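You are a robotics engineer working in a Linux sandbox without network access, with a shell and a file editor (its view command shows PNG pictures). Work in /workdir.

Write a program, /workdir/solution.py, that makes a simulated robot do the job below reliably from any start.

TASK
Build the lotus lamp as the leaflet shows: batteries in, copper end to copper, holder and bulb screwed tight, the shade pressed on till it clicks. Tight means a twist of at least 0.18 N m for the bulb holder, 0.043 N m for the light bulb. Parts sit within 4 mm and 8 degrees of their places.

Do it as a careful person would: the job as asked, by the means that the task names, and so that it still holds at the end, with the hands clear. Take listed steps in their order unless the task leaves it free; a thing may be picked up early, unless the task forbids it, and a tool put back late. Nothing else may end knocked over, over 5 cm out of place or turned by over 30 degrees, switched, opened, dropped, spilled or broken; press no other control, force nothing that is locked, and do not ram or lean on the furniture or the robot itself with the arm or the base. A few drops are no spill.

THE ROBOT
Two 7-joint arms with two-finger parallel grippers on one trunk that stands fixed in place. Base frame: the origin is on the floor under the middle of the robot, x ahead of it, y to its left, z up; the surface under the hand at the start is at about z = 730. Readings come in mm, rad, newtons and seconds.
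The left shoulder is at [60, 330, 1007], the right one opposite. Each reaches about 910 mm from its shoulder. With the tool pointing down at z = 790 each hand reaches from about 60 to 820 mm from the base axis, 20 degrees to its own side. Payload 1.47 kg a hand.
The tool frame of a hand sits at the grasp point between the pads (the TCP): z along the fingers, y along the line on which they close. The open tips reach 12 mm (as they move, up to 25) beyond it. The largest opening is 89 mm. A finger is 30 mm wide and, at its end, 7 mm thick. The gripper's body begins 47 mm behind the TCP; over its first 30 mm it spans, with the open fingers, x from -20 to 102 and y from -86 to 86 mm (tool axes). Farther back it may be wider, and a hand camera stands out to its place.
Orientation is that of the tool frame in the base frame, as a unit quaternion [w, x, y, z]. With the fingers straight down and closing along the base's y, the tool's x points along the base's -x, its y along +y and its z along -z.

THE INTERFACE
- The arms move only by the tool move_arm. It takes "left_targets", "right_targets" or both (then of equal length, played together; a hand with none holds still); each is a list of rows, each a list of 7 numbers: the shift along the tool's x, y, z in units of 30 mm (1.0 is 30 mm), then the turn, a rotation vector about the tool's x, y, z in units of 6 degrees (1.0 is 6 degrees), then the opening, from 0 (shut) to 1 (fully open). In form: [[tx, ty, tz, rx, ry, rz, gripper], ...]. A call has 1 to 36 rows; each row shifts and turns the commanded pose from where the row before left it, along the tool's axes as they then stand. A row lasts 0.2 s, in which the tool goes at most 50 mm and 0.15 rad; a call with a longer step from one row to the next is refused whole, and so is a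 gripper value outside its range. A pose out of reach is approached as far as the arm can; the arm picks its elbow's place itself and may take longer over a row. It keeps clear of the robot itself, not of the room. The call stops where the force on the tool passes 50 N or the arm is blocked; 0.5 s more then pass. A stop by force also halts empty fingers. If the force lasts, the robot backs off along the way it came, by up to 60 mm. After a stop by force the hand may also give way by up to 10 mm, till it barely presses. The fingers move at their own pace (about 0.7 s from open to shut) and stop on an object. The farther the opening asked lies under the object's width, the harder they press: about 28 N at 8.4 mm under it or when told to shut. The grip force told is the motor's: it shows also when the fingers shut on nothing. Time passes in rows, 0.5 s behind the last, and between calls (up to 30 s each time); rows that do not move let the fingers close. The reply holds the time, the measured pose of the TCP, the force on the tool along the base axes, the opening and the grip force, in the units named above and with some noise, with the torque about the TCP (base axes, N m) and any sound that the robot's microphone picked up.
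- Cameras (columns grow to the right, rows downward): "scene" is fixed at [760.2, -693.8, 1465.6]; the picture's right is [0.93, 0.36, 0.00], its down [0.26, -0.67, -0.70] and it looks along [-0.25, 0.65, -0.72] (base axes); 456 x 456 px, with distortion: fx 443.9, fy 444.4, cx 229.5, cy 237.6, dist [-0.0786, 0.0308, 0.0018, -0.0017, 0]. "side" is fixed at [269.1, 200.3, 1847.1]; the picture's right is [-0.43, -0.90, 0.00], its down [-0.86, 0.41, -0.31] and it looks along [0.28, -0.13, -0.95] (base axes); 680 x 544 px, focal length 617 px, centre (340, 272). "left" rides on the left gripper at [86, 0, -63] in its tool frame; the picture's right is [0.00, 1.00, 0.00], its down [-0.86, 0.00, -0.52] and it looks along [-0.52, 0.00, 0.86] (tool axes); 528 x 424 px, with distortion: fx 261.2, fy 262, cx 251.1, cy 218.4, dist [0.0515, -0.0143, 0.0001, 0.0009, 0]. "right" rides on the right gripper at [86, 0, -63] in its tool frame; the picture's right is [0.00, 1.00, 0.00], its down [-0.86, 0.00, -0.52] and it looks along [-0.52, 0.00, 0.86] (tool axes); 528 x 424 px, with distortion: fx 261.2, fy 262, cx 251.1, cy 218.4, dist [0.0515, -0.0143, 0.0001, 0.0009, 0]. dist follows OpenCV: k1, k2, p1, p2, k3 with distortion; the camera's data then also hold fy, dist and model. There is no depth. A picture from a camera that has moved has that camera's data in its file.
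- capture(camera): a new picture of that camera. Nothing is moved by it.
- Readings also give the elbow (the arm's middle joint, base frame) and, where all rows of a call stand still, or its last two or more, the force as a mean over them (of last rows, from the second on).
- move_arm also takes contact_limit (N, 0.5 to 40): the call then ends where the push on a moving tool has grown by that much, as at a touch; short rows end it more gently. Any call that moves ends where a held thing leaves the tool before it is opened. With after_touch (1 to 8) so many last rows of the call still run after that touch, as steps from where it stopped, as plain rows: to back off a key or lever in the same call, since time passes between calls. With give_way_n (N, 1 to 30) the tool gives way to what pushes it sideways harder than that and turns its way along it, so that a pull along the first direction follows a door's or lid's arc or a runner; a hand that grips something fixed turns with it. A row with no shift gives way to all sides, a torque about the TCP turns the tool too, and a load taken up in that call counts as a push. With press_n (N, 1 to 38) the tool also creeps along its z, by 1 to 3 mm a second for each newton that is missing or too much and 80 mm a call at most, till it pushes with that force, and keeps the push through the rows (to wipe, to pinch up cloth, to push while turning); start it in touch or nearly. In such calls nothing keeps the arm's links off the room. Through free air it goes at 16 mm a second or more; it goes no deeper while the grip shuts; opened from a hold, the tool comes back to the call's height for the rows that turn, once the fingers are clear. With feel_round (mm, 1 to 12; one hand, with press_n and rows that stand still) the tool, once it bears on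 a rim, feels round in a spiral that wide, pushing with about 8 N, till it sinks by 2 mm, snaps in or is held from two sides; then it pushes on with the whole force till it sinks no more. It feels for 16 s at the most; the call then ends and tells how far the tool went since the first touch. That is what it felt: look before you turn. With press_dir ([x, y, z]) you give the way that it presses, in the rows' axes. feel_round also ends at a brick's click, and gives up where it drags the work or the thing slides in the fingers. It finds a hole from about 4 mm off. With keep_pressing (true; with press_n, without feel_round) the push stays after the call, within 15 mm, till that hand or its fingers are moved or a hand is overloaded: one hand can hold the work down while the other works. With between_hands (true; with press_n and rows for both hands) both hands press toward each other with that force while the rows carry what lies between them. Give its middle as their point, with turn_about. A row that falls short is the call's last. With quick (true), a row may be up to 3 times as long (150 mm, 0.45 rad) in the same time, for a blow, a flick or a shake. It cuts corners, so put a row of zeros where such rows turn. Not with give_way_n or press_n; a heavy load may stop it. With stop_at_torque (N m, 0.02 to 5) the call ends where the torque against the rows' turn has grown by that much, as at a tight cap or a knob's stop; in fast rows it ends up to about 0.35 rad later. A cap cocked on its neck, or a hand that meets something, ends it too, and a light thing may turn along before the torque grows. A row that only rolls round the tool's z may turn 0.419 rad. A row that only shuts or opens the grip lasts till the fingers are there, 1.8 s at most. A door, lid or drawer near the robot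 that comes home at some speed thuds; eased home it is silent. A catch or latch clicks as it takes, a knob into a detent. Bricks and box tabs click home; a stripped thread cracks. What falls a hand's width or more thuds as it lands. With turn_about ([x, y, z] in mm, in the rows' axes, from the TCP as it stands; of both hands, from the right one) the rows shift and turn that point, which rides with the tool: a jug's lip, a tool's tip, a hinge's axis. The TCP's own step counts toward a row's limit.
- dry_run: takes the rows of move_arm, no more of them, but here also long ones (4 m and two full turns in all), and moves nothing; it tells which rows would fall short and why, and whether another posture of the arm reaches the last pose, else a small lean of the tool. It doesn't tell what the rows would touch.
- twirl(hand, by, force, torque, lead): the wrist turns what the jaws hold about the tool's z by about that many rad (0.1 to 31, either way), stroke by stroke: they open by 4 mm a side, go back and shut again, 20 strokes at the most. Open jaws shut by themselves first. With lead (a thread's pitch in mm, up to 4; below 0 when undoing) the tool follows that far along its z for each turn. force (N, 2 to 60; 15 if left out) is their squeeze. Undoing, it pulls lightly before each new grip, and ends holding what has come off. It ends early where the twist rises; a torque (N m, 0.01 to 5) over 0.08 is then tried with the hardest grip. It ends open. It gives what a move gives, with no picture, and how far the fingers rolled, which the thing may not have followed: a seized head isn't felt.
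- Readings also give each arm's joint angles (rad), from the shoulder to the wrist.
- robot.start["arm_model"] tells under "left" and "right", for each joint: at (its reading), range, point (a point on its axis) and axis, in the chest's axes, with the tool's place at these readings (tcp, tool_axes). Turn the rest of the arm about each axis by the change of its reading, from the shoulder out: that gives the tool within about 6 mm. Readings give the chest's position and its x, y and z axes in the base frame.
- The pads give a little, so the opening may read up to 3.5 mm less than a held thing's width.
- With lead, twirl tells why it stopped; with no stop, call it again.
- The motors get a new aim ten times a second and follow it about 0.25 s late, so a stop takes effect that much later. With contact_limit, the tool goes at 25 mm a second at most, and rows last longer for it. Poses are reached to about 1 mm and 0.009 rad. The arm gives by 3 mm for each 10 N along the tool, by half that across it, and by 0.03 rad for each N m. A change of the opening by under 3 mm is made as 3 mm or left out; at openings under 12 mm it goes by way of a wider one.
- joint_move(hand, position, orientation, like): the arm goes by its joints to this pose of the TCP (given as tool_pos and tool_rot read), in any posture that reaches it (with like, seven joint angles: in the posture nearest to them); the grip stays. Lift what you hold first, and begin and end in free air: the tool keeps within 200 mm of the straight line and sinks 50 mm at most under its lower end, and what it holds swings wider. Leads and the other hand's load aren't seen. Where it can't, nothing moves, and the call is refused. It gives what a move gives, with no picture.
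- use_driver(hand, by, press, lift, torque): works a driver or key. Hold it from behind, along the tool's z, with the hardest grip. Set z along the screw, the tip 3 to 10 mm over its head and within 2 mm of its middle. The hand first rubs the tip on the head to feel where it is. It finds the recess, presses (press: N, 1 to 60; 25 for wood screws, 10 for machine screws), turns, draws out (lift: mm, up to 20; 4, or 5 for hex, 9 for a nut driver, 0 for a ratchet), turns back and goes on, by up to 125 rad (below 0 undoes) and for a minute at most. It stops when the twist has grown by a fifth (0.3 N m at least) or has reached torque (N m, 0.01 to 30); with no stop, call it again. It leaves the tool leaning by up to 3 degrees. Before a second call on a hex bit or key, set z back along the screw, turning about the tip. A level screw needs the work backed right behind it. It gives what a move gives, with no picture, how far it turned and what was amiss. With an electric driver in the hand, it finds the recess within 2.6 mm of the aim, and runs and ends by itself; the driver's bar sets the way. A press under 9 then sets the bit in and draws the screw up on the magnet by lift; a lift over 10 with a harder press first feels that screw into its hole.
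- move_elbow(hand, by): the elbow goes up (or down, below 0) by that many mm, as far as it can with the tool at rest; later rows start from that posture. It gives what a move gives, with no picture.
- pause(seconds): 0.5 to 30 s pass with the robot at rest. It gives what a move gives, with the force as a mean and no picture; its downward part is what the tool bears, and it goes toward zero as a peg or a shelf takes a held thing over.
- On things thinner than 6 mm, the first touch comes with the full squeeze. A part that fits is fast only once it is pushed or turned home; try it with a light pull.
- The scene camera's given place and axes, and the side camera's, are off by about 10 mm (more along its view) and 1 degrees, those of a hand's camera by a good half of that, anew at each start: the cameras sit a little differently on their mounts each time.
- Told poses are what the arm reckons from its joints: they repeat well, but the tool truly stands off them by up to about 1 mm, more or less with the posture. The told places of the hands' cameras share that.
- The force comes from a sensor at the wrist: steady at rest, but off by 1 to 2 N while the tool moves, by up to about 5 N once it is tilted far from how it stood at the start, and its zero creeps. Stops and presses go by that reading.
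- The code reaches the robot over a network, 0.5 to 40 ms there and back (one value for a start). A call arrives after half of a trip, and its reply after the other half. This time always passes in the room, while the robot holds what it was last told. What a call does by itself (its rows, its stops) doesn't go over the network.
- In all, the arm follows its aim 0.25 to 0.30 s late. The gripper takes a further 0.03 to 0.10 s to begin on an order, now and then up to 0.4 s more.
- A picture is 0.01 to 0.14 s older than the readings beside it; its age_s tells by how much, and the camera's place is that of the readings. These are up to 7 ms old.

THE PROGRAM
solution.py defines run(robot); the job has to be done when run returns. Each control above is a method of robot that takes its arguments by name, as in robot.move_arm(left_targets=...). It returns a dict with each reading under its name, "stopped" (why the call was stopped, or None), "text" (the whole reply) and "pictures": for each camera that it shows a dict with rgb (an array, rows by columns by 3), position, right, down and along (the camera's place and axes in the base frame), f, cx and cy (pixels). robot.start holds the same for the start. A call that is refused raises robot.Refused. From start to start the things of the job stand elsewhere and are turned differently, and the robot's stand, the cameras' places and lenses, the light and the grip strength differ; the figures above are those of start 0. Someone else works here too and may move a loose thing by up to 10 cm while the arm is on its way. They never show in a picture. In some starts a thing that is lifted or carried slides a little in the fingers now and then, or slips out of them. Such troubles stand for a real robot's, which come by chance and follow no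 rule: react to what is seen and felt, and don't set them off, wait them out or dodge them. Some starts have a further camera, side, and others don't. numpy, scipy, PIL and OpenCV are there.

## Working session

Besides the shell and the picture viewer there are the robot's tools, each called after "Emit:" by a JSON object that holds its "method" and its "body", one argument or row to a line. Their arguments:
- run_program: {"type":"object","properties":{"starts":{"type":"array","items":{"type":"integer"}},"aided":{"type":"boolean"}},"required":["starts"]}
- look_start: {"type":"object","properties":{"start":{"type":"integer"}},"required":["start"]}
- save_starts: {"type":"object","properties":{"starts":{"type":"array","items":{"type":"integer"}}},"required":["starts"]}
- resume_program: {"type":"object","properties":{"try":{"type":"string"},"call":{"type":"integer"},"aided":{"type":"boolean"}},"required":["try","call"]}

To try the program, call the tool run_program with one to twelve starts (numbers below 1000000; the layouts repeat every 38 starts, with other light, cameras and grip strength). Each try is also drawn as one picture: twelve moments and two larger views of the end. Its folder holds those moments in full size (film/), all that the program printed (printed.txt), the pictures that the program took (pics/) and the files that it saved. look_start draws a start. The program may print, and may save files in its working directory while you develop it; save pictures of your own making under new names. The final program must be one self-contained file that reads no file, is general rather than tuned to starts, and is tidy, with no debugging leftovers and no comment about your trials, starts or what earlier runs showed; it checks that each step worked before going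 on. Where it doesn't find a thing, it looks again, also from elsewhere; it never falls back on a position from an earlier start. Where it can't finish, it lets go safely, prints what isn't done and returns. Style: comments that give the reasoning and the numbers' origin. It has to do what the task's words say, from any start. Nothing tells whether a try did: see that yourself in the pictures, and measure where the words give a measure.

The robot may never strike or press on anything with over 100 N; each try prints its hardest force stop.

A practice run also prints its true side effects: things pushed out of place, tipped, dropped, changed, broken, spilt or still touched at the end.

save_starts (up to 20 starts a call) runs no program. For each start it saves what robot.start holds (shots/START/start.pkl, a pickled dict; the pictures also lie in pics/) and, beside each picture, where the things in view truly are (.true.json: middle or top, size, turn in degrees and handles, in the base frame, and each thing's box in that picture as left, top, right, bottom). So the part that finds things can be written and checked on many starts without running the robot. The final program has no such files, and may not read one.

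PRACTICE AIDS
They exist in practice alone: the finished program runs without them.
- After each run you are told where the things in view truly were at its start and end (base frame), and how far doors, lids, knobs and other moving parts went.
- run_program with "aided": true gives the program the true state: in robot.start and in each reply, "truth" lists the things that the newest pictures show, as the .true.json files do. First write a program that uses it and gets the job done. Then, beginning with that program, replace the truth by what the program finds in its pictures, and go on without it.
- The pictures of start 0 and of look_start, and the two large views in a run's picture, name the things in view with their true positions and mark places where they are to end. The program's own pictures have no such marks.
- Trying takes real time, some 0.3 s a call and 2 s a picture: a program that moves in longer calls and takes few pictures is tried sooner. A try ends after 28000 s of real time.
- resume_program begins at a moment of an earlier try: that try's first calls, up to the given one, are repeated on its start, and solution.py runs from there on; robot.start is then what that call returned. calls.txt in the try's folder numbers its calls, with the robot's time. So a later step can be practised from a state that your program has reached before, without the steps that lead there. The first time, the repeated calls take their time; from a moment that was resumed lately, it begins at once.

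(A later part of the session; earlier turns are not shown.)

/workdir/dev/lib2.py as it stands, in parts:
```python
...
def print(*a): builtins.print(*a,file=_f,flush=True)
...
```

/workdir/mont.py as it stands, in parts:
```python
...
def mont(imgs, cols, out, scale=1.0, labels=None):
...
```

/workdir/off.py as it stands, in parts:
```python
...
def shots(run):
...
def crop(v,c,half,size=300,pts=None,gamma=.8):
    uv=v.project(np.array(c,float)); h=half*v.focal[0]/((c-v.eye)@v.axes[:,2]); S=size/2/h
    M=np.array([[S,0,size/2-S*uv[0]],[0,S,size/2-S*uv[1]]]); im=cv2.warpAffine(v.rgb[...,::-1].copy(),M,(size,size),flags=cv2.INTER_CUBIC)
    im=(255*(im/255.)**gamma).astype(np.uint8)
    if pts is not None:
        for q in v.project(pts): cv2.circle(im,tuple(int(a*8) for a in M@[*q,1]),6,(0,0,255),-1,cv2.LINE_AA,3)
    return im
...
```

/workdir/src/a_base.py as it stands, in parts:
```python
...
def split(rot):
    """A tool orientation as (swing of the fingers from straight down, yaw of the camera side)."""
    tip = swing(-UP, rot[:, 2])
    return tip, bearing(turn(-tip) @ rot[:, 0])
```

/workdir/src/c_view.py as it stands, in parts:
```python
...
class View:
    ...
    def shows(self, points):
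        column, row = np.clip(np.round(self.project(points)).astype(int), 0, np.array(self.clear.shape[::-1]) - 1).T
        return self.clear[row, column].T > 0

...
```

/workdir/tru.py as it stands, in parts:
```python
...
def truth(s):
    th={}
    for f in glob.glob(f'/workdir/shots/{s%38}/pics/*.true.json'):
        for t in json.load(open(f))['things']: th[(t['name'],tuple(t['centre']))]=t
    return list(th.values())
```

```bash
cd /workdir && cat src/e_parts.py src/f_map.py
```

```text
# ---------------------------------------------------------------- the parts
# Sizes were measured in close pictures. A part's z runs up its hole from its underside.

# Colours in the pictures' tones, counted from the grey of the table.
MOSS, GREEN, DULL_GREEN, LEAF_GREEN = (-0.7, -0.28, 0), (-0.85, -0.88, 0.1), (-0.9, -0.65, 0.17), (-0.9, -1.2, 0.16)
PINK, PALE_PINK, WHITE, BLACK = (-0.07, 0.72, -0.04), (0.09, 0.29, -0.02), (0.22, 0, 0), (-1.5, 0, 0)
YELLOW, AMBER, BLUE, COPPER = (-0.2, 0.16, 1.3), (-0.35, 0.35, 1.2), (-0.5, -0.32, -0.83), (-0.3, 0.47, 0.73)
GREY, WOOD, SHADED_WOOD = (0, 0, 0), (-0.19, 0.21, 0.45), (-0.9, 0.28, 0.57)


class Kind:
    """A kind of part.

    paints: its colours, each with the heights between which it shows.
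    width, band: what the pads close on, and between which heights they may bear.
    floor: the fingertips stay above this height, clear of petals or of the part below.
    rolls: it may be found lying.
    """

    def __init__(self, name, shape, paints, width=0, band=(0, 0), floor=None, rolls=False, cloud=None):
        self.name, self.shape, self.paints = name, shape, paints
        self.width, self.band, self.floor, self.rolls = width, band, floor, rolls
        self.cloud = shape.surface() if cloud is None else cloud
        self.height = shape.profile[-1, 1]
        self.radius = np.linalg.norm(self.cloud[:, :2], axis=1).max()
        self.period = 360 / shape.fold if shape.fold > 1 else 0     # after this turn it looks the same; 0 if round


class Thing:
    def __init__(self, kind, frame):
        self.kind, self.frame = kind, frame

    @property
    def centre(self):
        return carry(self.frame, self.kind.shape.middle)

    @property
    def cloud(self):
        return carry(self.frame, self.kind.cloud)


def turned(profile, sharp, *holes, **more):
    """A shape whose profile has sharp edges at the listed corners."""
    return Shape(profile, [profile[k] for k in sharp] + list(holes), **more)


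def hub(radius, height, petal=(), fold=1):
    """A ring with the 9 mm hole for the stem; petals hide its lower edge."""
    return turned([(radius, 0), (radius, height)], [1] if petal else [0, 1], (4.3, height), petal=petal, fold=fold)


STEM_TOP = 228.0
FOOT_PROFILE = [(59.7, 0), (59.7, 12.5), (58.9, 14)]
CRADLE = 25.0           # a battery lies this far beside the stem, along the foot's x, with its axis 21 high
FOOT = Kind("lamp foot", turned(FOOT_PROFILE, [0, 2], fold=2, blocks=[
    [(25.8, CRADLE - 10.2, 14), (29.8, CRADLE + 10.2, 26.5)],       # contact plate
    [(15.5, CRADLE + 7.5, 14), (25.8, CRADLE + 10.2, 22)],          # the fins beside it
    [(15.5, CRADLE - 10.2, 14), (25.8, CRADLE - 7.5, 22)]]), [(MOSS, 0, 99)])
BATTERY = Kind("battery", turned([(6.8, -25), (6.8, 23.2)], [0, 1], (6.8, 9.2)),
               [(BLUE, -99, 9), (COPPER, 10, 99)], 14, (-12, 12), rolls=True)
COVER = Kind("foot cover", turned([(54.4, 0), (54.4, 16.7), (49.7, 23.6), (11.7, 23.61), (11.7, 40)],
                                  [0, 1, 2, 4], (4.3, 40)), [(GREEN, 0, 99)], 23, (24, 40), 27)
SLEEVE = Kind("stem sleeve", hub(8.8, 16), [(DULL_GREEN, 0, 99)], 18, (0, 16), rolls=True)
LEAF = Kind("leaf pair", hub(11, 12, [(14, 10.5, 7.4), (22, 16.9, 10.7), (32, 20.6, 13.5), (42, 20.8, 14.7),
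                                      (54, 17.1, 14.5), (66, 9.6, 12.7), (76.3, 0, 9.7)], 2),
            [(LEAF_GREEN, 0, 99)], 22, (0, 12), 2.5)
CALYX = Kind("calyx", hub(13.2, 14, [(15, 7.7, 3.8), (20, 10, 4.6), (26, 9.8, 5.6), (32, 6.7, 6.1), (39.5, 0, 7)], 5),
             [(LEAF_GREEN, 0, 99)], 26, (0, 14), 7)
LARGE = Kind("large petal tier", hub(11.2, 16, [(43.4, 26.1, 16), (56.2, 22, 20.5), (69, 13.2, 25.6),
                                                (81.7, 0, 31.4)], 6), [(PINK, 0, 99)], 22, (0, 16), 9)
MEDIUM = Kind("medium petal tier", hub(11.2, 16, [(37.1, 21.8, 19.4), (45.7, 19.6, 24.5), (54.4, 12, 31.9),
                                                  (63, 0, 41.3)], 6), [(PALE_PINK, 0, 99)], 22, (0, 16), 9.5)
SMALL = Kind("small petal tier", hub(11.2, 16, [(33.3, 18.3, 23.4), (37.8, 16.2, 27), (42.4, 10.5, 34.3),
                                                (46.9, 0, 45.5)], 6), [(WHITE, 16, 16)], 22, (0, 16), 10.5)
SPACER = Kind("spacer", hub(9.2, 9), [(WHITE, 0, 99)], 18, (0, 9), rolls=True)
CROWN = Kind("stamen crown", hub(12.2, 10), [(YELLOW, 10, 10)], 43, (0, 10),
             cloud=np.vstack([hub(12.2, 10).surface(), circle(21.3, 3, 3), circle(21.3, 8, 3)]))    # with its stamens
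HOLDER = Kind("bulb holder", turned([(16.1, 0), (16.1, 19), (11.8, 19.01), (11.8, 33)], [0, 1, 3], (7.3, 33)),
              [(BLACK, 0, 99)], 32, (0, 19), rolls=True)
BULB = Kind("light bulb", turned([(5, 0), (6.3, 2), (6.3, 14), (7.6, 14.01), (11, 22), (11.15, 35.7), (7.8, 43),
                                  (3, 45)], [3]), [(WHITE, 17, 99)], 22, (22, 36), rolls=True)
SHADE = Kind("shade", turned([(15.7, 0), (17, 8), (20.5, 18), (22, 30), (19.7, 42), (14.5, 52), (6, 60), (3, 63)],
                             [0], (12, 0)), [(AMBER, 0, 99)], 44, (24, 36), rolls=True)
STAND = Kind("wooden ring", turned([(13, 0), (13, 10)], [0, 1], (8, 10)), [(SHADED_WOOD, 10, 10)])

# The leaflet's order after the batteries: kind, height of its underside above the table
# (the hubs' heights summed up) and the turn of its petals from the line through both cradles' middles.
STACK = [(COVER, 14, 0), (SLEEVE, 54, 0), (LEAF, 70, 60), (SLEEVE, 82, 0), (LEAF, 98, 150), (SLEEVE, 110, 0),
         (CALYX, 126, 0), (LARGE, 140, 0), (SPACER, 156, 0), (MEDIUM, 165, 30), (SPACER, 181, 0),
         (SMALL, 190, 0), (CROWN, 206, 0), (HOLDER, 216, 0), (BULB, 236, 0), (SHADE, 236, 0)]


# ---------------------------------------------------------------- finding the parts

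CELL = 2.0


def likeness(tones, colour):
    """How near the tones are to a colour, 0 to 1. Shading shifts brightness, and glare pales strong colours."""
    spread = [0.12 if colour == WHITE else 0.4, 0.06 + 0.3 * abs(colour[1]), 0.06 + 0.3 * abs(colour[2])]
    off = (tones - np.float32(colour)) / np.float32(spread)
    if colour == WHITE:
        off[..., 0] = np.minimum(off[..., 0], 0)
    if colour == BLACK:
        off[..., 0] = np.maximum(off[..., 0], 0)
    return np.exp(-0.5 * (off ** 2).sum(-1))


def disc(radius):
    size = 2 * round(radius / CELL) + 1
    return cv2.getStructuringElement(cv2.MORPH_ELLIPSE, (size, size))


def best_fit(kind, guess, views, reach=5.0, enough=0.8):
    """The best fit of a part near the guess, however it is tipped, and its agreement with the pictures."""
    shape, centre = kind.shape, carry(guess, kind.shape.middle)
    tips = [0, 35, 70, 90] if kind.rolls else [0, 15]
    turns = [turn(level(way) * tip) for tip in tips for way in range(0, 360, 60 if tip else 360)]
    if kind.period > 0 and kind is not LEAF:
        turns[1:1] = [turn(UP * kind.period * k / 3) for k in (1, 2)]
    if kind.rolls:
        turns.insert(1, turn(level(0) * 180))
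    best = (0.0, guess)
    for change in turns:
        frame = fit(shape, shifted(pose(rot=guess[:3, :3] @ change) @ pose(-shape.middle), centre), views, reach)
        score = agreement(shape, frame, views)
        if score > best[0] + 0.01:
            best = (score, frame)
        if best[0] > enough:
            break
    return best[1], best[0]


class Map:
    """The table from above: the median of the pictures, laid on a plane half way up the low parts.

    Tall things (the stem, the hands) fall on different cells in each picture and drop out.
    """

    def __init__(self, views, leaflet):
        self.views = views
        x, y = np.meshgrid(np.arange(180, 960, CELL), np.arange(-640, 820, CELL), indexing="ij")
        self.grid = np.dstack([x, y, np.full(x.shape, TABLE + 15)])
        layers = np.array([view.sample(view.tones, self.grid) for view in views])
        seen = np.array([view.shows(self.grid) & (unit(view.eye - self.grid)[..., 2] > 0.65) for view in views])
        covered = seen.any(0)

        # The grey table is the bright ground with the least colour; it is each picture's white balance.
        rough = self.median(layers, seen)
        bright = covered & (rough[..., 0] > np.median(rough[covered, 0]) - 0.15)
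        tint = np.linalg.norm(rough[..., 1:], axis=2)
        grey = bright & (tint < np.percentile(tint[bright], 40))
        for layer, cells in zip(layers, seen):
            layer -= np.median(layer[cells & grey] if (cells & grey).sum() > 200 else rough[grey], axis=0)
        self.tones = self.median(layers, seen)

        self.bare, wood = (likeness(self.tones, colour) > 0.5 for colour in (GREY, WOOD))
        self.table = self.filled(self.bare, 1, cv2.convexHull)
        self.boards = self.filled(wood & self.table, 2, lambda outline: cv2.boxPoints(cv2.minAreaRect(outline)))
        self.near_boards = cv2.dilate(np.uint8(self.boards), disc(4)) > 0
        # White parts are hardly brighter than the table, so its uneven lighting is taken out.
        ground = np.float32((self.bare | wood) & self.table)
        light = cv2.GaussianBlur(ground * (self.tones[..., 0] - np.float32(WOOD[0]) * wood), (0, 0), 12)
        self.tones[..., 0] -= light / (cv2.GaussianBlur(ground, (0, 0), 12) + 0.02)

        # The leaflet's drawings look like parts, so the ground at and behind it is not searched.
        behind = np.zeros(covered.shape, np.uint8)
        behind[self.cells(leaflet)] = 1
        behind = cv2.dilate(np.maximum.accumulate(behind, axis=0), disc(60)) > 0
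        self.free = (cv2.dilate(np.uint8(self.table), disc(10)) > 0) & ~behind

    @staticmethod
    def median(layers, seen):
        ranked = np.sort(np.where(seen[..., None], layers, np.float32(9)), axis=0)
        count = seen.sum(0)[None, ..., None]
        low, high = (np.take_along_axis(ranked, np.maximum(k, 0), 0)[0] for k in ((count - 1) // 2, count // 2))
        return np.where(count[0] > 0, (low + high) / 2, np.float32(-0.5))

    @staticmethod
    def filled(mask, count, outline):
        """The largest patches of the mask, each filled out to a simple outline."""
        mask = cv2.morphologyEx(np.uint8(mask), cv2.MORPH_OPEN, disc(6))
        patches = cv2.findContours(mask, cv2.RETR_EXTERNAL, cv2.CHAIN_APPROX_SIMPLE)[0]
        result = np.zeros_like(mask)
        for patch in sorted(patches, key=cv2.contourArea)[-count:]:
            cv2.fillConvexPoly(result, np.round(outline(patch)).astype(np.int32), 1)
        return result > 0

    def cells(self, points):
        index = np.round((points[..., :2] - self.grid[0, 0, :2]) / CELL).astype(int)
        return tuple(np.moveaxis(np.clip(index, 0, np.array(self.grid.shape[:2]) - 1), -1, 0))

    def ground(self, points):
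        return np.where(self.near_boards[self.cells(points)], BOARD, TABLE)

    def footprint(self, points, margin=0):
        mask = np.zeros(self.free.shape, np.uint8)
        mask[self.cells(points)] = 1
        return cv2.dilate(cv2.morphologyEx(mask, cv2.MORPH_CLOSE, disc(4)), disc(margin)) > 0

    def matches(self, kind):
        """For each cell, how well the part's colours match there, and the best way for it to lie."""
        ways = [turn(UP * yaw) for yaw in np.arange(0, kind.period or 1, 10)]
        if kind.rolls:
            ways += [turn(level(way) * 90) for way in range(0, 360, 15 if kind.height > 20 else 60)]
        colours = [likeness(self.tones, colour) * self.free for colour, _, _ in kind.paints]
        half = int(np.linalg.norm(kind.cloud - kind.shape.middle, axis=1).max() / CELL) + 7
        scores = []
        for way in ways:
            cells = np.round((kind.cloud - kind.shape.middle) @ way.T / CELL).astype(int)[:, :2] + half
            score = 0
            for colour, (paint, low, high) in zip(colours, kind.paints):
                inside = np.zeros((2 * half + 1,) * 2, np.uint8)
                inside[tuple(cells[(kind.cloud[:, 2] >= low) & (kind.cloud[:, 2] <= high)].T)] = 1
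                inside = cv2.morphologyEx(inside, cv2.MORPH_CLOSE, disc(2))
                halo = np.float32(cv2.dilate(inside, disc(10)) - cv2.dilate(inside, disc(2)))
                if paint == WHITE and way[2, 2] > 0.9:      # the dark hole tells a white hub from a bright patch
                    inside[half - 2:half + 3, half - 2:half + 3] = 0
                    halo[half - 1:half + 2, half - 1:half + 2] = halo.sum() / 9
                score += cv2.filter2D(colour, -1, np.float32(inside / inside.sum() - halo / halo.sum()))
            scores.append(score / len(colours))
        return np.max(scores, axis=0), np.array(ways)[np.argmax(scores, axis=0)]

    def find(self, kind, count):
        """Likely parts of the kind, best first. Colour proposes places; the edges in the pictures decide.

        The ground under the first count of them is not searched again.
        """
        score, ways = self.matches(kind)
        score *= self.free
        found = []
        for _ in range(count + 6):
            cell = np.unravel_index(np.argmax(score), score.shape)
            place, colour = self.grid[cell], float(score[cell])
            if colour < 0.08 or sum(merit > colour + 0.7 for merit, _ in found) >= count:
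                break
            score[np.linalg.norm(self.grid - place, axis=2) < 18] = 0
            guess = shifted(pose(rot=ways[cell]) @ pose(-kind.shape.middle), place)
            guess[2, 3] += self.ground(place) - carry(guess, kind.cloud)[:, 2].min()
            views = sorted((view for view in self.views if view.shows(place)),
                           key=lambda view: np.linalg.norm(view.eye - place))
            frame, agreed = best_fit(kind, guess, views[:5], enough=0.75)
            thing = Thing(kind, frame)
            if abs(thing.cloud[:, 2].min() - TABLE - 3) < 10 and np.linalg.norm((thing.centre - place)[:2]) < 14:
                found.append((agreed + colour, thing))
                thing.why = (round(colour, 2), round(float(agreed), 2))
        things = []
        for _, thing in sorted(found, key=lambda entry: -entry[0]):
            if self.free[self.cells(thing.centre)]:
                things.append(thing)
                if len(things) <= count:
                    self.free &= ~self.footprint(thing.cloud, 3)
        return things


def leaflet_marks(marks):
    """Of the marks in the room, those in a dense patch above the parts' height."""
    marks = marks[(marks[:, 2] > TABLE + 60) & (marks[:, 2] < TABLE + 300)]
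    places = np.unique(np.round(marks / 10), axis=0) * 10
    return places[(np.linalg.norm(places[:, None] - places, axis=2) < 45).sum(1) > 5]
```

```bash
cd /workdir && cat src/dbg.py dev/survey.py dev/s3.py off.py t10.py tru.py mont.py; ls runs
```

```text
import builtins, pickle, time
_log = open('log.txt', 'a')
np.set_printoptions(precision=2, suppress=True, linewidth=200)
def say(*a): builtins.print(*a, file=_log, flush=True)
_shots = []
_look = Arm.look
def look(self):
    pic = self.robot.capture(camera=self.side)["pictures"][self.side]
    _shots.append(dict(side=self.side, pose=self.pose, gap=self.gap, pic=pic))
    return View(pic, self)
Arm.look = look
def dump(): pickle.dump(_shots, open('shots.pkl', 'wb'))
def survey_poses(arm):
    spots = [(540, 430, -45, 25), (540, 240, 30, 15), (600, 200, -10, 52), (530, 30, 45, 25), (720, 40, 10, 38), (720, 240, -25, 31), (680, 260, 0, 0), (700, 450, 25, 31)]
    for x, y, yaw, lean in spots:
        eye = np.array([x, 85 + y * arm.sign, 0.0]); rot = tool(arm.heading(eye) + yaw * arm.sign, lean)
        at = eye - rot @ CAMERA; at[2] = 1050
        yield pose(at, rot)
def survey(robot):
    arms = [Arm(robot, s) for s in ('left', 'right')]
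    for arm in arms: arm.rest(); say(arm.joints)
    for arm in arms:
        for g in survey_poses(arm):
            try: arm.move(g)
            except Trouble as e: say(e, g[:3, 3], arm.pose[:3, 3])
            arm.look(); say(arm.joints.round())
        arm.rest(); say('rest', arm.joints)
    return arms
def run(robot):
    survey(robot); dump()
import sys,glob,pickle,types,os
src=''.join(open(f).read() for f in sorted(glob.glob('/workdir/src/[a-z]_*.py')))
exec(compile(src,'SRC','exec'))
from mont import mont
from tru import truth
np.set_printoptions(precision=2,suppress=True,linewidth=170)
def shots(run):
    S=pickle.load(open(f'/workdir/runs/{run}/shots.pkl','rb'))
    V=[]
    for s in S:
        v=View(s['pic'],types.SimpleNamespace(pose=s['pose'],gap=s['gap'],mount=np.zeros(6))); v.side=s['side']; v.name=s.get('name'); v.info=s; V.append(v)
    f=f'/workdir/runs/{run}/cal.pkl'
    if os.path.exists(f): cal=pickle.load(open(f,'rb'))
    else:
        cal={h:calibrate([v for v in V if v.side==h][:8]) for h in ('left','right')}; pickle.dump(cal,open(f,'wb'))
    for v in V: v.correct(cal[v.side][0])
    return V,cal
def crop(v,c,half,size=300,pts=None,gamma=.8):
    uv=v.project(np.array(c,float)); h=half*v.focal[0]/((c-v.eye)@v.axes[:,2]); S=size/2/h
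    M=np.array([[S,0,size/2-S*uv[0]],[0,S,size/2-S*uv[1]]]); im=cv2.warpAffine(v.rgb[...,::-1].copy(),M,(size,size),flags=cv2.INTER_CUBIC)
    im=(255*(im/255.)**gamma).astype(np.uint8)
    if pts is not None:
        for q in v.project(pts): cv2.circle(im,tuple(int(a*8) for a in M@[*q,1]),6,(0,0,255),-1,cv2.LINE_AA,3)
    return im
C0=dict(cover=(619,-357,756),leaf=(667,-179,743),sleeve=(452,-219,744),holder=(532,-85,750),battery=(397,-182,743),large=(658,482,752),medium=(593,257,757),small=(368,474,758),calyx=(466,348,743),crown=(460,267,741),spacer=(377,260,740))
RUNS=['022_start0','021_start40','021_start43']+[f'023_start{s}' for s in (42,46,47,51,61,71,75,39)]+['020_start27']
def picture(t):
    L=t[...,0]; rg=t[...,1]/1.3; yb=t[...,2]/1.3
    m=L+yb/3; return np.clip(170*np.exp(np.dstack([m-yb,m-rg/2,m+rg/2]))-16,0,255).astype(np.uint8)[::-1,::-1].copy()
from off import *
import time
ORDER=[(FOOT,1),(COVER,1),(LARGE,1),(MEDIUM,1),(LEAF,2),(CALYX,1),(SHADE,1),(BATTERY,2),(HOLDER,1),(CROWN,1),(SLEEVE,3),(BULB,1),(SMALL,1),(SPACER,2),(STAND,1)]
ims=[];crops=[]
for r in ([RUNS[int(a)] for a in sys.argv[1:]] or RUNS):
    V,cal=shots(r); t0=time.time(); m=Map(V[:16],leaflet_marks(np.vstack([cal[h][1] for h in cal]))); s=int(r.split('start')[1]); T=truth(s)
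    im=picture(m.tones); out=[]
    for k,n in ORDER:
        F=m.find(k,n); rest=[t.why for t in F[n:]]; F=F[:n]
        if len(F)<n: out.append(f'MISSING {k.name}')
        for t in F:
            tt=[q for q in T if q['name']==k.name]; e=''
            if tt:
                q=min(tt,key=lambda q:np.linalg.norm(np.array(q['centre'][:2])-t.centre[:2])); d=np.linalg.norm(np.array(q['centre'][:2])-t.centre[:2]); tilt=np.degrees(np.arccos(abs(t.frame[2,2])))
                dy=wrap(bearing(t.frame[:3,0])-q['yaw']+(90 if k is FOOT else 0),k.period) if k.period else 0
                if d>6 or abs(tilt-q['tilt'])>12 and not k.rolls or abs(dy)>5: e=f' ERR d{d:.0f} tilt{tilt:.0f}/{q["tilt"]:.0f} yaw{dy:.0f}'
            if e or t.why[1]<.5 or t.why[0]<.3: out.append(f'{k.name}{t.why}{e}')
            c=m.cells(carry(t.frame,k.shape.edges(carry(inverse(t.frame),t.centre+[1,1,2000]))[0])); im[::-1,::-1][c]=(0,0,255)
        if rest and sum(rest[0])>sum(F[-1].why)-.25: out.append(f'[{k.name} {F[-1].why} next {rest[0]}]')
        if k in (BULB,SHADE,SMALL,SPACER,HOLDER):
            for t in F: v=min([v for v in V[:16] if v.shows(t.centre)],key=lambda v:np.linalg.norm(v.eye-t.centre)); crops.append(crop(v,t.centre,k.radius+18,130,carry(t.frame,k.shape.edges(carry(inverse(t.frame),v.eye))[0])))
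            crops+=[np.zeros((130,130,3),np.uint8)]*(n-len(F))
    for M,col in ((m.table,(255,0,0)),(m.boards,(255,255,0))): im[::-1,::-1][cv2.morphologyEx(np.uint8(M),cv2.MORPH_GRADIENT,np.ones((2,2)))>0]=col
    print(s,round(time.time()-t0),'s','; '.join(out),flush=True); ims.append(im[20:,20:-20])
mont(ims,3,'tmp/a.png',.8); mont(crops,12,'tmp/b.png')
import json,glob,pickle,numpy as np
def truth(s):
    th={}
    for f in glob.glob(f'/workdir/shots/{s%38}/pics/*.true.json'):
        for t in json.load(open(f))['things']: th[(t['name'],tuple(t['centre']))]=t
    return list(th.values())
import sys, cv2, numpy as np
def mont(imgs, cols, out, scale=1.0, labels=None):
    imgs=[cv2.resize(i,None,fx=scale,fy=scale,interpolation=cv2.INTER_AREA if scale<1 else cv2.INTER_CUBIC) for i in imgs]
    h=max(i.shape[0] for i in imgs); w=max(i.shape[1] for i in imgs)
    rows=(len(imgs)+cols-1)//cols
    M=np.zeros((rows*h,cols*w,3),np.uint8)
    for k,i in enumerate(imgs):
        r,c=divmod(k,cols); M[r*h:r*h+i.shape[0],c*w:c*w+i.shape[1]]=i
        if labels: cv2.putText(M,str(labels[k]),(c*w+4,r*h+16),cv2.FONT_HERSHEY_SIMPLEX,0.55,(0,255,255),2)
    cv2.imwrite(out,M)
if __name__=='__main__':
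    out=sys.argv[1]; cols=int(sys.argv[2]); scale=float(sys.argv[3]); fs=sys.argv[4:]
    mont([cv2.imread(f) for f in fs],cols,out,scale,[f.split('/')[-1][:-4] if 'shots' not in f else f.split('/')[1] for f in fs])
003_start5
004_start0
005_start0
006_start0
007_start0
008_start0
009_start0
009_start1
010_start0
010_start3
010_start8
011_start0
012_start0
013_start0
014_start0
015_start0
016_start0
017_start0
018_start0
019_start0
020_start27
021_start40
021_start43
022_start0
023_start39
023_start42
023_start46
023_start47
023_start51
023_start61
023_start71
023_start75
```

```bash
cd /workdir && cat dev/lib2.py dev/e11.py dev/e14.py dev/e16.py; cat dev/e8.py dev/e9.py; cat lay.py tab.py
```

```text
import numpy as np, cv2, pickle
from scipy.spatial.transform import Rotation as Rot
np.set_printoptions(precision=2, suppress=True, linewidth=150)
def rz(d): return Rot.from_euler('z',d,degrees=True).as_matrix()
def ry(d): return Rot.from_euler('y',d,degrees=True).as_matrix()
def rx(d): return Rot.from_euler('x',d,degrees=True).as_matrix()
R0=np.diag([1.,-1.,-1.])
def tool(psi=0,lean=0): return rz(psi)@ry(-lean)@R0      # lean>0: fingers point to the camera's side, camera up
def q2R(q): return Rot.from_quat([q[1],q[2],q[3],q[0]]).as_matrix()
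def R2q(R):
    q=Rot.from_matrix(R).as_quat(); return [float(q[3]),float(q[0]),float(q[1]),float(q[2])]
CAM=np.array([86.,0,-63])
SH={'left':np.array([60,330,1007.]),'right':np.array([60,-330,1007.])}
def split(R):
    z=R[:,2]; ax=np.cross([0,0,-1.],z); s=np.linalg.norm(ax)
    sw=ax/s*np.arctan2(s,-z[2]) if s>1e-9 else np.zeros(3)
    x=Rot.from_rotvec(-sw).apply(R[:,0])
    return sw,np.degrees(np.arctan2(x[1],x[0]))
def wrap(a): return (a+180)%360-180
def heading(h,p): d=np.array(p)[:2]-SH[h][:2]; return np.degrees(np.arctan2(d[1],d[0]))
class Bot:
    def __init__(s,robot):
        s.r=robot; s.last=dict(robot.start); s.log=[]; s.verbose=True
        s.grip={h:min(1,s.last[h+'_finger_gap']/88.8) if s.last[h+'_finger_force']<5 else 0. for h in SH}
        s.cmd={h:s.pose(h) for h in SH}; s.lost={h:True for h in SH}; s.aim={h:s.pose(h)[1] for h in SH}
    def upd(s,rep):
        s.last.update(rep); return rep
    def pose(s,h): return np.array(s.last[h+'_tool_pos'],float), q2R(s.last[h+'_tool_rot'])
    def path(s,h,p,R,step,rstep,long=True):
        p0,Ra=s.cmd[h]; p=np.array(p,float)
        w0,a0=split(Ra); w1,a1=split(R)
        j7=np.degrees(s.last[h+'_joint angles'][6])
        ref=heading(h,p0)+(j7 if h=='left' else -j7); a0=ref+wrap(a0-ref)
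        ref=heading(h,p); b1=ref+wrap(a1-ref)
        a1=b1 if long else a0+wrap(a1-a0)
        n=max(1,int(np.ceil(max(np.linalg.norm(p-p0)/step,np.hypot(np.linalg.norm(w1-w0),np.radians(a1-a0))/rstep))))
        return [(p0+(p-p0)*t,Rot.from_rotvec(w0+(w1-w0)*t).as_matrix()@rz(a0+(a1-a0)*t)@R0) for t in np.arange(1,n+1)/n]
    def go(s,h,p=None,R=None,g=None,step=45,rstep=0.13,still=0,long=True,**kw):
        if p is None: p=s.cmd[h][0]
        if R is None: R=s.aim[h]; long=False
        else: s.aim[h]=R
        if g is not None: s.grip[h]=g
        P=s.path(h,p,R,step,rstep,long); P+=[P[-1]]*still
        while P:
            rows=[]; pa,Ra=s.cmd[h]; start=pa
            for pb,Rb in P[:36]:
                rows.append([float(v) for v in [*(Ra.T@(pb-pa)/30),*(np.degrees(Rot.from_matrix(Ra.T@Rb).as_rotvec())/6),s.grip[h]]]); pa,Ra=pb,Rb
            rows=[[0. if abs(v)<1e-7 else v for v in r] for r in rows]
            P=P[36:]
            rep=s.upd(s.r.move_arm(**{h+'_targets':rows},**kw)); s.cmd[h]=(pa,Ra)
            if rep['stopped'] or 'out of reach' in rep['text'] or 'press_n' in kw or 'give_way_n' in kw:
                q=s.pose(h)[0]; s.lost[h]=True
                if 'contact_limit' in kw and np.linalg.norm(pa-start)>0:
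                    d=(pa-start)/np.linalg.norm(pa-start); s.cmd[h]=(start+d*((q-start)@d),Ra); s.lost[h]=False
                else: s.cmd[h]=s.pose(h)
                break
            if still and np.linalg.norm(np.array(rep[h+'_wrist_force']))<2.5 and np.linalg.norm(pa-start)>0:
                q,Q=s.pose(h); k=1 if s.lost[h] else .35; s.lost[h]=False
                s.cmd[h]=(pa+k*(q-pa),Rot.from_rotvec(k*Rot.from_matrix(Q@Ra.T).as_rotvec()).as_matrix()@Ra)
        s.show(h,rep,p,R)
        return rep
    def show(s,h,rep,p=None,R=None):
        p1,R1=s.pose(h)
        ex=[l for l in rep['text'].split('\n') if not any(k in l for k in ('tool_','elbow','joint angles','joints allow','chest','finger_','wrist_','clock','mean force'))]
        if s.verbose: print(h[0],p1,'e',(p1-p).round(1) if p is not None else '','%.2f'%np.degrees(Rot.from_matrix(R.T@R1).magnitude()) if R is not None else '','F',rep[h+'_wrist_force'],'T',rep[h+'_wrist_torque'],'gap',rep[h+'_finger_gap'],rep[h+'_finger_force'],'j7 %.2f'%rep[h+'_joint angles'][6],'t',rep['clock'],[e[:250] for e in ex] or '')
    def call(s,h,name,**kw):
        rep=s.upd(getattr(s.r,name)(hand=h,**kw)); s.cmd[h]=s.pose(h); s.lost[h]=True; s.show(h,rep); return rep
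    def sync(s,h): s.cmd[h]=s.pose(h)
    def camto(s,h,c,R,**kw): return s.go(h,np.array(c)-R@CAM,R,**kw)
    def cap(s,h,tag=''):
        rep=s.r.capture(camera=h); pic=rep['pictures'][h]
        s.log.append(dict(pic=pic,hand=h,tag=tag,rep={k:v for k,v in rep.items() if k!='pictures'},last={k:v for k,v in s.last.items() if k!='pictures'}))
        return pic
    def truth(s,name=None):
        rep=s.r.capture(camera='side'); T=[t for t in rep['truth'] if name in (None,t['name'])]
        print('      TRUE',name,[(t['centre'],t['yaw'],t['tilt']) for t in T]); return T
    def seen(s,cam):
        rep=s.r.capture(camera=cam); print('      SEEN',[(t['name'],t['centre'],t['size'],t['yaw'],t['tilt']) for t in rep['truth'] if any(k in t['name'] for k in ('bulb','shade','foot'))])
    def save(s): pickle.dump(s.log,open('log.pkl','wb'))
import builtins
_f=open('log.txt','a')
def print(*a): builtins.print(*a,file=_f,flush=True)
def dirv(d): return np.array([np.cos(np.radians(d)),np.sin(np.radians(d)),0])
EZ=np.array([0,0,1.])
def run(robot):
    b=Bot(robot)
    b.go('left',[400,330,1060]); b.go('left',[400,330,1060],tool(0),still=2)
    b.go('right',[400,-250,1030],tool(0),still=2)
    F=np.array([555,79,0.])
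    def where(name,c):
        T=[np.array(t['centre'][:2]) for t in robot.capture(camera='side')['truth'] if t['name']==name and np.hypot(*(np.array(t['centre'][:2])-c))<15]
        return T[0] if T else np.array(c,float)
    def thread(h,p,R,depth):
        b.go(h,p+EZ*25,R,still=2); b.go(h,p+EZ*4,still=2)
        r=b.go(h,p-EZ*15,step=4,contact_limit=9)
        if r['stopped']:
            b.go(h,still=2,press_n=8,feel_round=3,press_dir=list(R.T@-EZ))
        else: b.go(h,p-EZ*depth,step=10,contact_limit=6)
    def stack(h,name,c,tip,psi,psi2,bottom,open_,off=(0,0)):
        print('==',name)
        c=where(name,c)+off; F[:2]=where('lamp foot',F[:2])
        p=np.array([*c,tip+25.]); R=tool(psi)
        b.go(h,[*c,900],R,g=open_/89); b.go(h,p+EZ*30,still=2); b.go(h,p,step=5,contact_limit=4); b.go(h,g=0,still=1)
        q=b.pose(h)[0]; dz=q[2]-bottom
        b.go(h,[*c,850])
        z=958+dz
        b.go(h,[*(0.6*np.array(c)+0.4*SH[h][:2]+[100,0]),z+25])
        thread(h,F+EZ*z,tool(psi2),z-916)
        b.go(h,g=open_/89,still=3); b.truth(name)
        b.go(h,F+EZ*(z+25),still=1)
        b.go(h,[400,SH[h][1]*.8,z+25],tool(0),still=1)
    stack('right','foot cover',(619,-357),764,0,40,736,40)
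    stack('right','stem sleeve',(601,-263),738,0,40,736,30)
    stack('right','leaf pair',(667,-179),739,12,-6,736,34)
    stack('right','stem sleeve',(452,-219),738,0,40,736,30)
    stack('right','leaf pair',(657,-90),739,23,84,736,34)
    h='right'; print('== lying'); p=np.array([606,-17,757.])
    b.go(h,p+EZ*60-[60,60,0],tool(-87),g=30/89); b.go(h,p+EZ*30,still=2); b.cap(h); b.go(h,p,step=5,contact_limit=4); b.go(h,g=0,still=1)
    dz=b.pose(h)[0][2]-739
    b.go(h,p+EZ*30); b.go(h,[500,-120,900]); b.go(h,[480,-100,1020],tool(0)); b.cap(h); R=tool(40,90); b.go(h,[490,0,1020],R)
    F[:2]=where('lamp foot',F[:2])
    thread(h,F+EZ*966-dirv(40)*dz,R,70); b.cap(h); b.go(h,g=30/89,still=3); b.truth('stem sleeve')
    b.go(h,b.pose(h)[0]-dirv(40)*50); b.go(h,[470,-20,1030],still=1); b.go(h,[400,-250,1030],tool(0),still=1)
    stack('left','calyx',(466,348),743,0,-20,736,36,(3.5,-.4))
    stack('left','large petal tier',(658,482),745,0,-20,736,30)
    stack('left','spacer',(508,541),737.5,0,-20,736,30)
    stack('left','medium petal tier',(593,257),746,0,-20,736,30)
    stack('left','spacer',(377,260),737.5,0,-20,736,30)
    stack('left','small petal tier',(368,474),748,0,-20,736,30)
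    stack('left','stamen crown',(460,267),738,0,-20,736,52)
    h='right'
    for c in ((537,-83),(460,-303),(345,-365)):
        b.camto(h,[*c,900],tool(0,31),g=1,still=2); b.cap(h); b.seen(h)
    b.go(h,[400,-250,1030],tool(0),still=1)
    b.save()
def run(robot):
    b=Bot(robot); h='right'; b.grip[h]=47.5/89; b.grip['left']=47/89
    F=np.array([555.3,78.8,0.]); b.go(h,F+EZ*1040,still=1); b.go(h,[400,-250,1030],tool(0),still=1)
    def side():
        b.cap('left')
    R=tool(-30,75); b.go('left',F+EZ*985-R[:,2]*130,R,g=1,still=1)
    print('== bulb'); R=tool(-13.3,2); p=np.array([465.6,-307.7,747.6])-R[:,2]*16
    b.go(h,p+EZ*80,R,g=40/89); b.go(h,p+EZ*30,still=2); b.go(h,p,step=5,contact_limit=4); b.go(h,g=0,still=1); b.go(h,p+EZ*80); b.cap(h,'bulb')
    b.go(h,[450,-150,1050],tool(30)); R=tool(40,90); q=F-R[:,2]*16+EZ*(978+29)
    b.go(h,q+EZ*30-R[:,2]*60,R); b.go(h,q+EZ*20,still=2); b.go(h,q+EZ*4,still=2); b.cap(h,'bulb'); side()
    b.go(h,q-EZ*13,step=3,contact_limit=4); b.cap(h); side()
    b.go(h,g=34/89,still=3); side(); q=b.pose(h)[0]
    b.go(h,q-R[:,2]*50); b.go(h,q-R[:,2]*70+EZ*60); side()
    b.go(h,F+EZ*1070,tool(40),still=2); b.cap(h); b.go(h,F+EZ*(q[2]-8+25),step=5,contact_limit=3); side()
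    for k in range(4):
        r=b.call(h,'twirl',by=12,force=15,torque=0.06,lead=1.5); side()
        if r['stopped']: break
    b.grip[h]=r[h+'_finger_gap']/89; b.go(h,F+EZ*1070,still=1); side(); b.seen(h)
    b.go(h,[400,-250,1060],tool(0),still=1)
    print('== shade'); R=tool(-125,-7); p=np.array([342.5,-367,752.3])-R[:,2]*10
    b.go(h,p+EZ*100,R,g=62/89); b.go(h,p+EZ*45,still=2); b.go(h,p,step=6,contact_limit=4); b.go(h,g=0,still=1); b.go(h,p+EZ*80); b.cap(h,'shade')
    b.go(h,[450,-150,1070],tool(30)); R=tool(40,90); q=F-R[:,2]*10+EZ*(964+30)
    b.go(h,q+EZ*80-R[:,2]*60,R); b.go(h,q+EZ*70,still=2); b.go(h,q+EZ*56,still=2); b.cap(h,'shade'); side()
    b.go(h,q-EZ*5,step=4,contact_limit=6); b.cap(h); side()
    b.go(h,g=56/89,still=3); side(); q=b.pose(h)[0]
    b.go(h,q-R[:,2]*60); b.go(h,q-R[:,2]*70+EZ*80); side()
    b.go(h,F+EZ*1085,tool(40),g=12/89,still=2); b.go(h,F+EZ*1040,step=4,contact_limit=4); side()
    for k in range(8):
        r=b.go(h,b.cmd[h][0]-EZ*2,step=1,still=2)
        if 'click' in r['text'] or r[h+'_wrist_force'][2]>38: break
    side(); b.go(h,F+EZ*1085,still=1); side(); b.seen(h)
    b.go(h,[400,-250,1060],tool(0),still=1)
    b.save()
def run(robot):
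    b=Bot(robot); h='right'
    b.go('left',[400,330,1060]); b.go('left',[400,330,1060],tool(0),still=1)
    b.go(h,[400,-250,1030],tool(0),still=1)
    F=np.array([555.3,78.8,0.]); u=dirv(24); v=dirv(114)
    R=tool(-66,50); b.go('left',F+EZ*760-R[:,2]*170,R,still=1)
    for c,psi,side in (((384,-119),12,-1),((397,-182),192,1)):
        print('== battery')
        R=tool(psi,36); c=np.array([*c,743.])
        corner=c-dirv(psi)*3-EZ*5.5
        p=corner-R@np.array([-15,0,25.])
        b.go(h,p+EZ*100,R,g=28/89,still=1); b.go(h,p+EZ*15,still=2); b.go(h,p,step=5,contact_limit=5); b.go(h,g=0,still=1)
        inhand=b.pose(h)[1].T@(c-b.pose(h)[0])
        b.go(h,p+EZ*120); b.cap(h,'bat')
        roll=Rot.from_rotvec(u*np.radians(-10*side)).as_matrix()
        R=roll@tool(24,36); pitch=Rot.from_rotvec(v*np.radians(7)).as_matrix(); R1=pitch@R
        seat=F+v*25*side+EZ*751
        p=seat-R@inhand; p1=seat+EZ*11.5-R1@inhand
        b.go(h,p1+EZ*100-u*90,R1)
        b.go(h,p1+EZ*20-u*60)
        b.go(h,p1+EZ*10-u*4,still=2); b.go(h,p1-u*4,step=3,contact_limit=3); b.cap('left')
        b.go(h,p1+u*3,step=.7,contact_limit=2); b.cap('left'); b.cap(h)
        du=(b.pose(h)[0]-p1)@u; print('du',du)
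        b.go(h,p+u*(du-.2)+EZ*7,R,step=2,rstep=.03,contact_limit=4); b.cap('left')
        b.go(h,p+u*(du-.2)-EZ*2,step=2,contact_limit=4); b.cap('left'); b.truth('battery')
        b.go(h,g=18/89,still=2); b.cap('left')
        b.go(h,p+EZ*20,still=1); b.truth('battery')
        q=seat+EZ*7-R@np.array([-15,0,25.])
        b.go(h,q+EZ*10,g=0,still=2); b.go(h,q-EZ*3,step=2,contact_limit=3); b.cap('left')
        for k in range(8):
            r=b.go(h,b.cmd[h][0]-EZ*1.5,step=1)
            if r[h+'_wrist_force'][2]>35 or 'heard' in r['text'] or r['stopped']: break
        b.go(h,q+EZ*15,still=1); b.cap('left')
        b.go(h,p+EZ*30-u*60); b.cap(h); b.truth('battery'); b.truth('lamp foot')
        b.go(h,p+EZ*110-u*90)
        b.go(h,[400,-200,900],tool(0),still=1)
    b.save()
def run(robot):
    b=Bot(robot); h='right'
    b.go('left',[400,330,1060]); b.go('left',[400,330,1060],tool(0))
    b.go(h,[400,-250,1030],tool(0))
    F=np.array([555,79,0.])
    for c,psi,side in (((384,-119),12,-1),((397,-182),192,1)):
        R=tool(psi,36); c=np.array([*c,743.])
        corner=c-dirv(psi)*3-EZ*6.2
        p=corner-R@np.array([-15,0,25.])
        b.go(h,p+EZ*100,R,g=28/89); b.go(h,p+EZ*15); b.go(h,p,step=5,contact_limit=5); b.go(h,g=0,still=1)
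        inhand=b.pose(h)[1].T@(c-b.pose(h)[0])
        b.go(h,p+EZ*120); b.cap(h)
        R=Rot.from_rotvec(dirv(24)*np.radians(-10*side)).as_matrix()@tool(24,36)
        seat=F+dirv(114)*25*side+EZ*751
        p=seat-R@inhand
        b.go(h,p+EZ*110-dirv(24)*90,R)
        b.go(h,p+EZ*30-dirv(24)*60)
        b.go(h,p+EZ*20); b.cap(h)
        b.go(h,p-EZ*4,step=3,contact_limit=4); b.cap(h); b.truth('battery')
        b.go(h,still=5,press_n=15,press_dir=list(R.T@-EZ)); b.truth('battery')
        b.go(h,g=18/89,still=2); b.cap(h)
        b.go(h,p+EZ*20); b.go(h,p+EZ*30-dirv(24)*60); b.cap(h); b.truth('battery')
        b.go(h,p+EZ*110-dirv(24)*90)
        b.go(h,[400,-200,900],tool(0))
    b.save()
def run(robot):
    b=Bot(robot)
    b.go('left',[400,330,1060]); b.go('left',[400,330,1060],tool(0))
    b.go('right',[400,-250,1030],tool(0))
    F=np.array([555,79,0.])
    def stack(h,name,c,tip,psi,psi2,w,bottom,open_):
        print('==',name)
        p=np.array([*c,tip+25.]); R=tool(psi)
        b.go(h,[*c,900],R,g=open_/89); b.fine(h,p+EZ*30); b.cap(h); b.go(h,p,step=5,contact_limit=4); b.go(h,g=0,still=1)
        q=b.pose(h)[0]; dz=q[2]-bottom
        b.go(h,[*c,850]); b.cap(h)
        z=958+dz
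        b.go(h,[*(0.6*np.array(c)+0.4*SH[h][:2]+[100,0]),z+25]); b.go(h,F+EZ*(z+25),tool(psi2)); b.fine(h,F+EZ*(z+4)); b.cap(h)
        r=b.go(h,F+EZ*(z-18),step=4,contact_limit=3)
        if r['stopped']:
            b.go(h,still=2,press_n=8,feel_round=4)
            b.go(h,b.pose(h)[0]-EZ*12,step=4,contact_limit=5)
        b.cap(h)
        b.go(h,g=open_/89,still=3); b.cap(h); b.truth(name); b.truth('lamp foot')
        b.go(h,F+EZ*(z+25))
        b.go(h,[400,SH[h][1]*.8,z+25],tool(0))
    stack('right','foot cover',(619,-357),763,0,40,23,736,40)
    stack('right','stem sleeve',(601,-263),738,0,40,18,736,30)
    stack('right','leaf pair',(667,-179),739,12,-6,20,736,34)
    stack('right','stem sleeve',(452,-219),738,0,40,18,736,30)
    stack('left','calyx',(466,348),743,0,-20,26,736,36)
    stack('left','large petal tier',(658,482),744,0,-20,22,736,30)
    stack('left','spacer',(508,541),737.5,0,-20,18,736,30)
    stack('left','small petal tier',(368,474),744,0,-20,22,736,30)
    stack('left','stamen crown',(460,267),738,0,-20,43,736,54)
    b.save()
import json,glob,numpy as np,cv2
from geo import *
from mont import mont
ims=[]
for s in range(38):
    c=json.load(open(f'shots/{s}/pics/000_side.json')); im=cv2.imread(f'shots/{s}/pics/000_side.png')
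    S=.2*1.0
    y,x=np.meshgrid(np.arange(750,-600,-1/S/1.25*1.0),np.arange(1000,200,-1/S/1.25*1.0))
    uv=proj(c,np.stack([x,y,0*x+736],-1).reshape(-1,3)).reshape(*x.shape,2).astype(np.float32)
    w=cv2.remap(im,uv[...,0],uv[...,1],cv2.INTER_LINEAR)
    th={}
    for f in glob.glob(f'shots/{s}/pics/*.true.json'):
        for t in json.load(open(f))['things']: th[(t['name'],tuple(t['centre']))]=t
    P=lambda p:(int((750-p[1])*.25),int((1000-p[0])*.25))
    for t in th.values(): cv2.circle(w,P(t['centre']),max(2,int(t['size'][0]/8)),(0,0,255) if t['name']=='lamp foot' else (255,255,0),1)
    for sh in ((60,330),(60,-330)): cv2.circle(w,P(sh),int(640*.25),(0,255,255),1)
    ims.append(w)
mont(ims[:20],4,'tmp/a.png',1,list(range(20))); mont(ims[20:],4,'tmp/b.png',1,list(range(20,38)))
import json,glob,collections,pickle
import numpy as np
T={}
for s in range(38):
    th={}
    for f in glob.glob(f'shots/{s}/pics/*.true.json'):
        for t in json.load(open(f))['things']:
            th[(t['name'],tuple(t['centre']))]=t
    T[s]=list(th.values())
by=collections.defaultdict(list)
for s in T:
    for t in T[s]: by[t['name']].append((s,t))
for n,l in by.items():
    c=np.array([t['centre'] for s,t in l])
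    print(n,len(l),c.min(0),c.max(0),set(tuple(t['size']) for s,t in l),collections.Counter(t['tilt'] for s,t in l), set(k for s,t in l for k in t))
for s in range(38):
    d=pickle.load(open(f'shots/{s}/start.pkl','rb'))
    f=[t for t in T[s] if t['name']=='lamp foot'][0]
    print(s,f['centre'],f['yaw'],f['foot_top_z'],d['left_tool_pos'],d['right_tool_pos'],d['chest position'],list(d['pictures']), d['pictures']['left']['f'],d['pictures']['left']['rgb'].shape, d['pictures']['right']['f'])
```

View /workdir/start0/pics/000_scene.png

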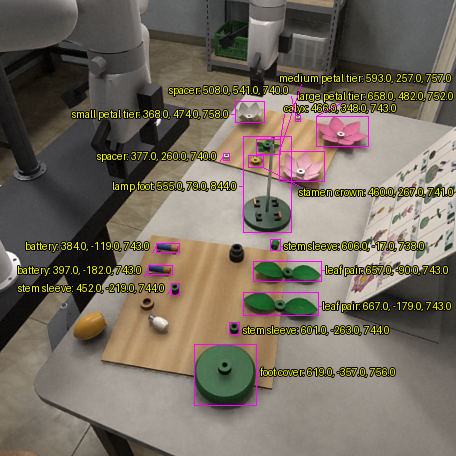

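```bash
cd /workdir && timeout 500 python t10.py
```

```text
0 6 s 
40 6 s spacer(0.23, 0.83)
43 7 s leaf pair(0.63, 0.85) ERR d2 tilt14/0 yaw0; spacer(0.27, 0.93)
42 7 s [light bulb (0.5, 0.74) next (0.61, 0.56)]; spacer(0.39, 0.67) ERR d242 tilt67/0 yaw0; [spacer (0.39, 0.67) next (0.48, 0.36)]; [wooden ring (0.33, 0.68) next (0.37, 0.44)]
46 10 s medium petal tier(0.56, 0.33) ERR d8 tilt14/20 yaw-0; spacer(0.23, 0.8)
47 9 s [light bulb (0.52, 0.56) next (0.53, 0.51)]; spacer(0.25, 0.63) ERR d1071 tilt63/0 yaw0; [spacer (0.25, 0.63) next (0.49, 0.34)]
51 5 s bulb holder(0.28, 0.85)
61 10 s bulb holder(0.29, 0.77); [light bulb (0.48, 0.58) next (0.41, 0.53)]; spacer(0.18, 0.74)
71 6 s 
75 9 s lamp foot(0.73, 0.56) ERR d1 tilt1/0 yaw-11; spacer(0.18, 0.69)
39 7 s MISSING bulb holder
27 8 s lamp foot(0.58, 0.54) ERR d2 tilt1/0 yaw82; stem sleeve(0.51, 0.63) ERR d340 tilt35/90 yaw0
```

```bash
cd /workdir && cat > t11.py <<'E'
from off import *
crops=[]
def show(r,name,half=35,pick=None):
    V,cal=shots(r); s=int(r.split('start')[1])
    for q in truth(s):
        if q['name']!=name: continue
        if pick and not pick(q): continue
        c=np.array(q['centre'],float); print(s,q['name'],q['centre'],q['tilt'],q['size'])
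        vs=sorted([v for v in V[:16] if v.shows(c)],key=lambda v:np.linalg.norm(v.eye-c))
        print([round(np.linalg.norm(v.eye-c)) for v in vs])
        row=[crop(v,c,half,200) for v in vs[:5]]; crops.extend(row+[np.zeros((200,200,3),np.uint8)]*(5-len(row)))
show('023_start42','spacer',pick=lambda q:q['tilt']>5); show('023_start47','spacer',pick=lambda q:q['tilt']>5); show('020_start27','stem sleeve',pick=lambda q:q['tilt']>5); show('023_start46','medium petal tier',80)
mont(crops,5,'tmp/a.png')
E
python t11.py
```

```text
42 spacer [381.0, 272.0, 739.0] 46 [18.0, 18.0, 9.0]
[418, 451, 473, 487, 521, 602]
47 spacer [343.0, 502.0, 738.0] 30 [18.0, 18.0, 9.0]
[438, 469, 517, 537]
27 stem sleeve [610.0, -27.0, 738.0] 90 [18.0, 18.0, 16.0]
[388, 402, 417, 419, 436, 450, 466, 534, 558, 572, 572]
46 medium petal tier [724.0, 335.0, 753.0] 20 [123.0, 107.0, 41.0]
[387, 416, 436, 442, 464, 486, 511, 608]
```

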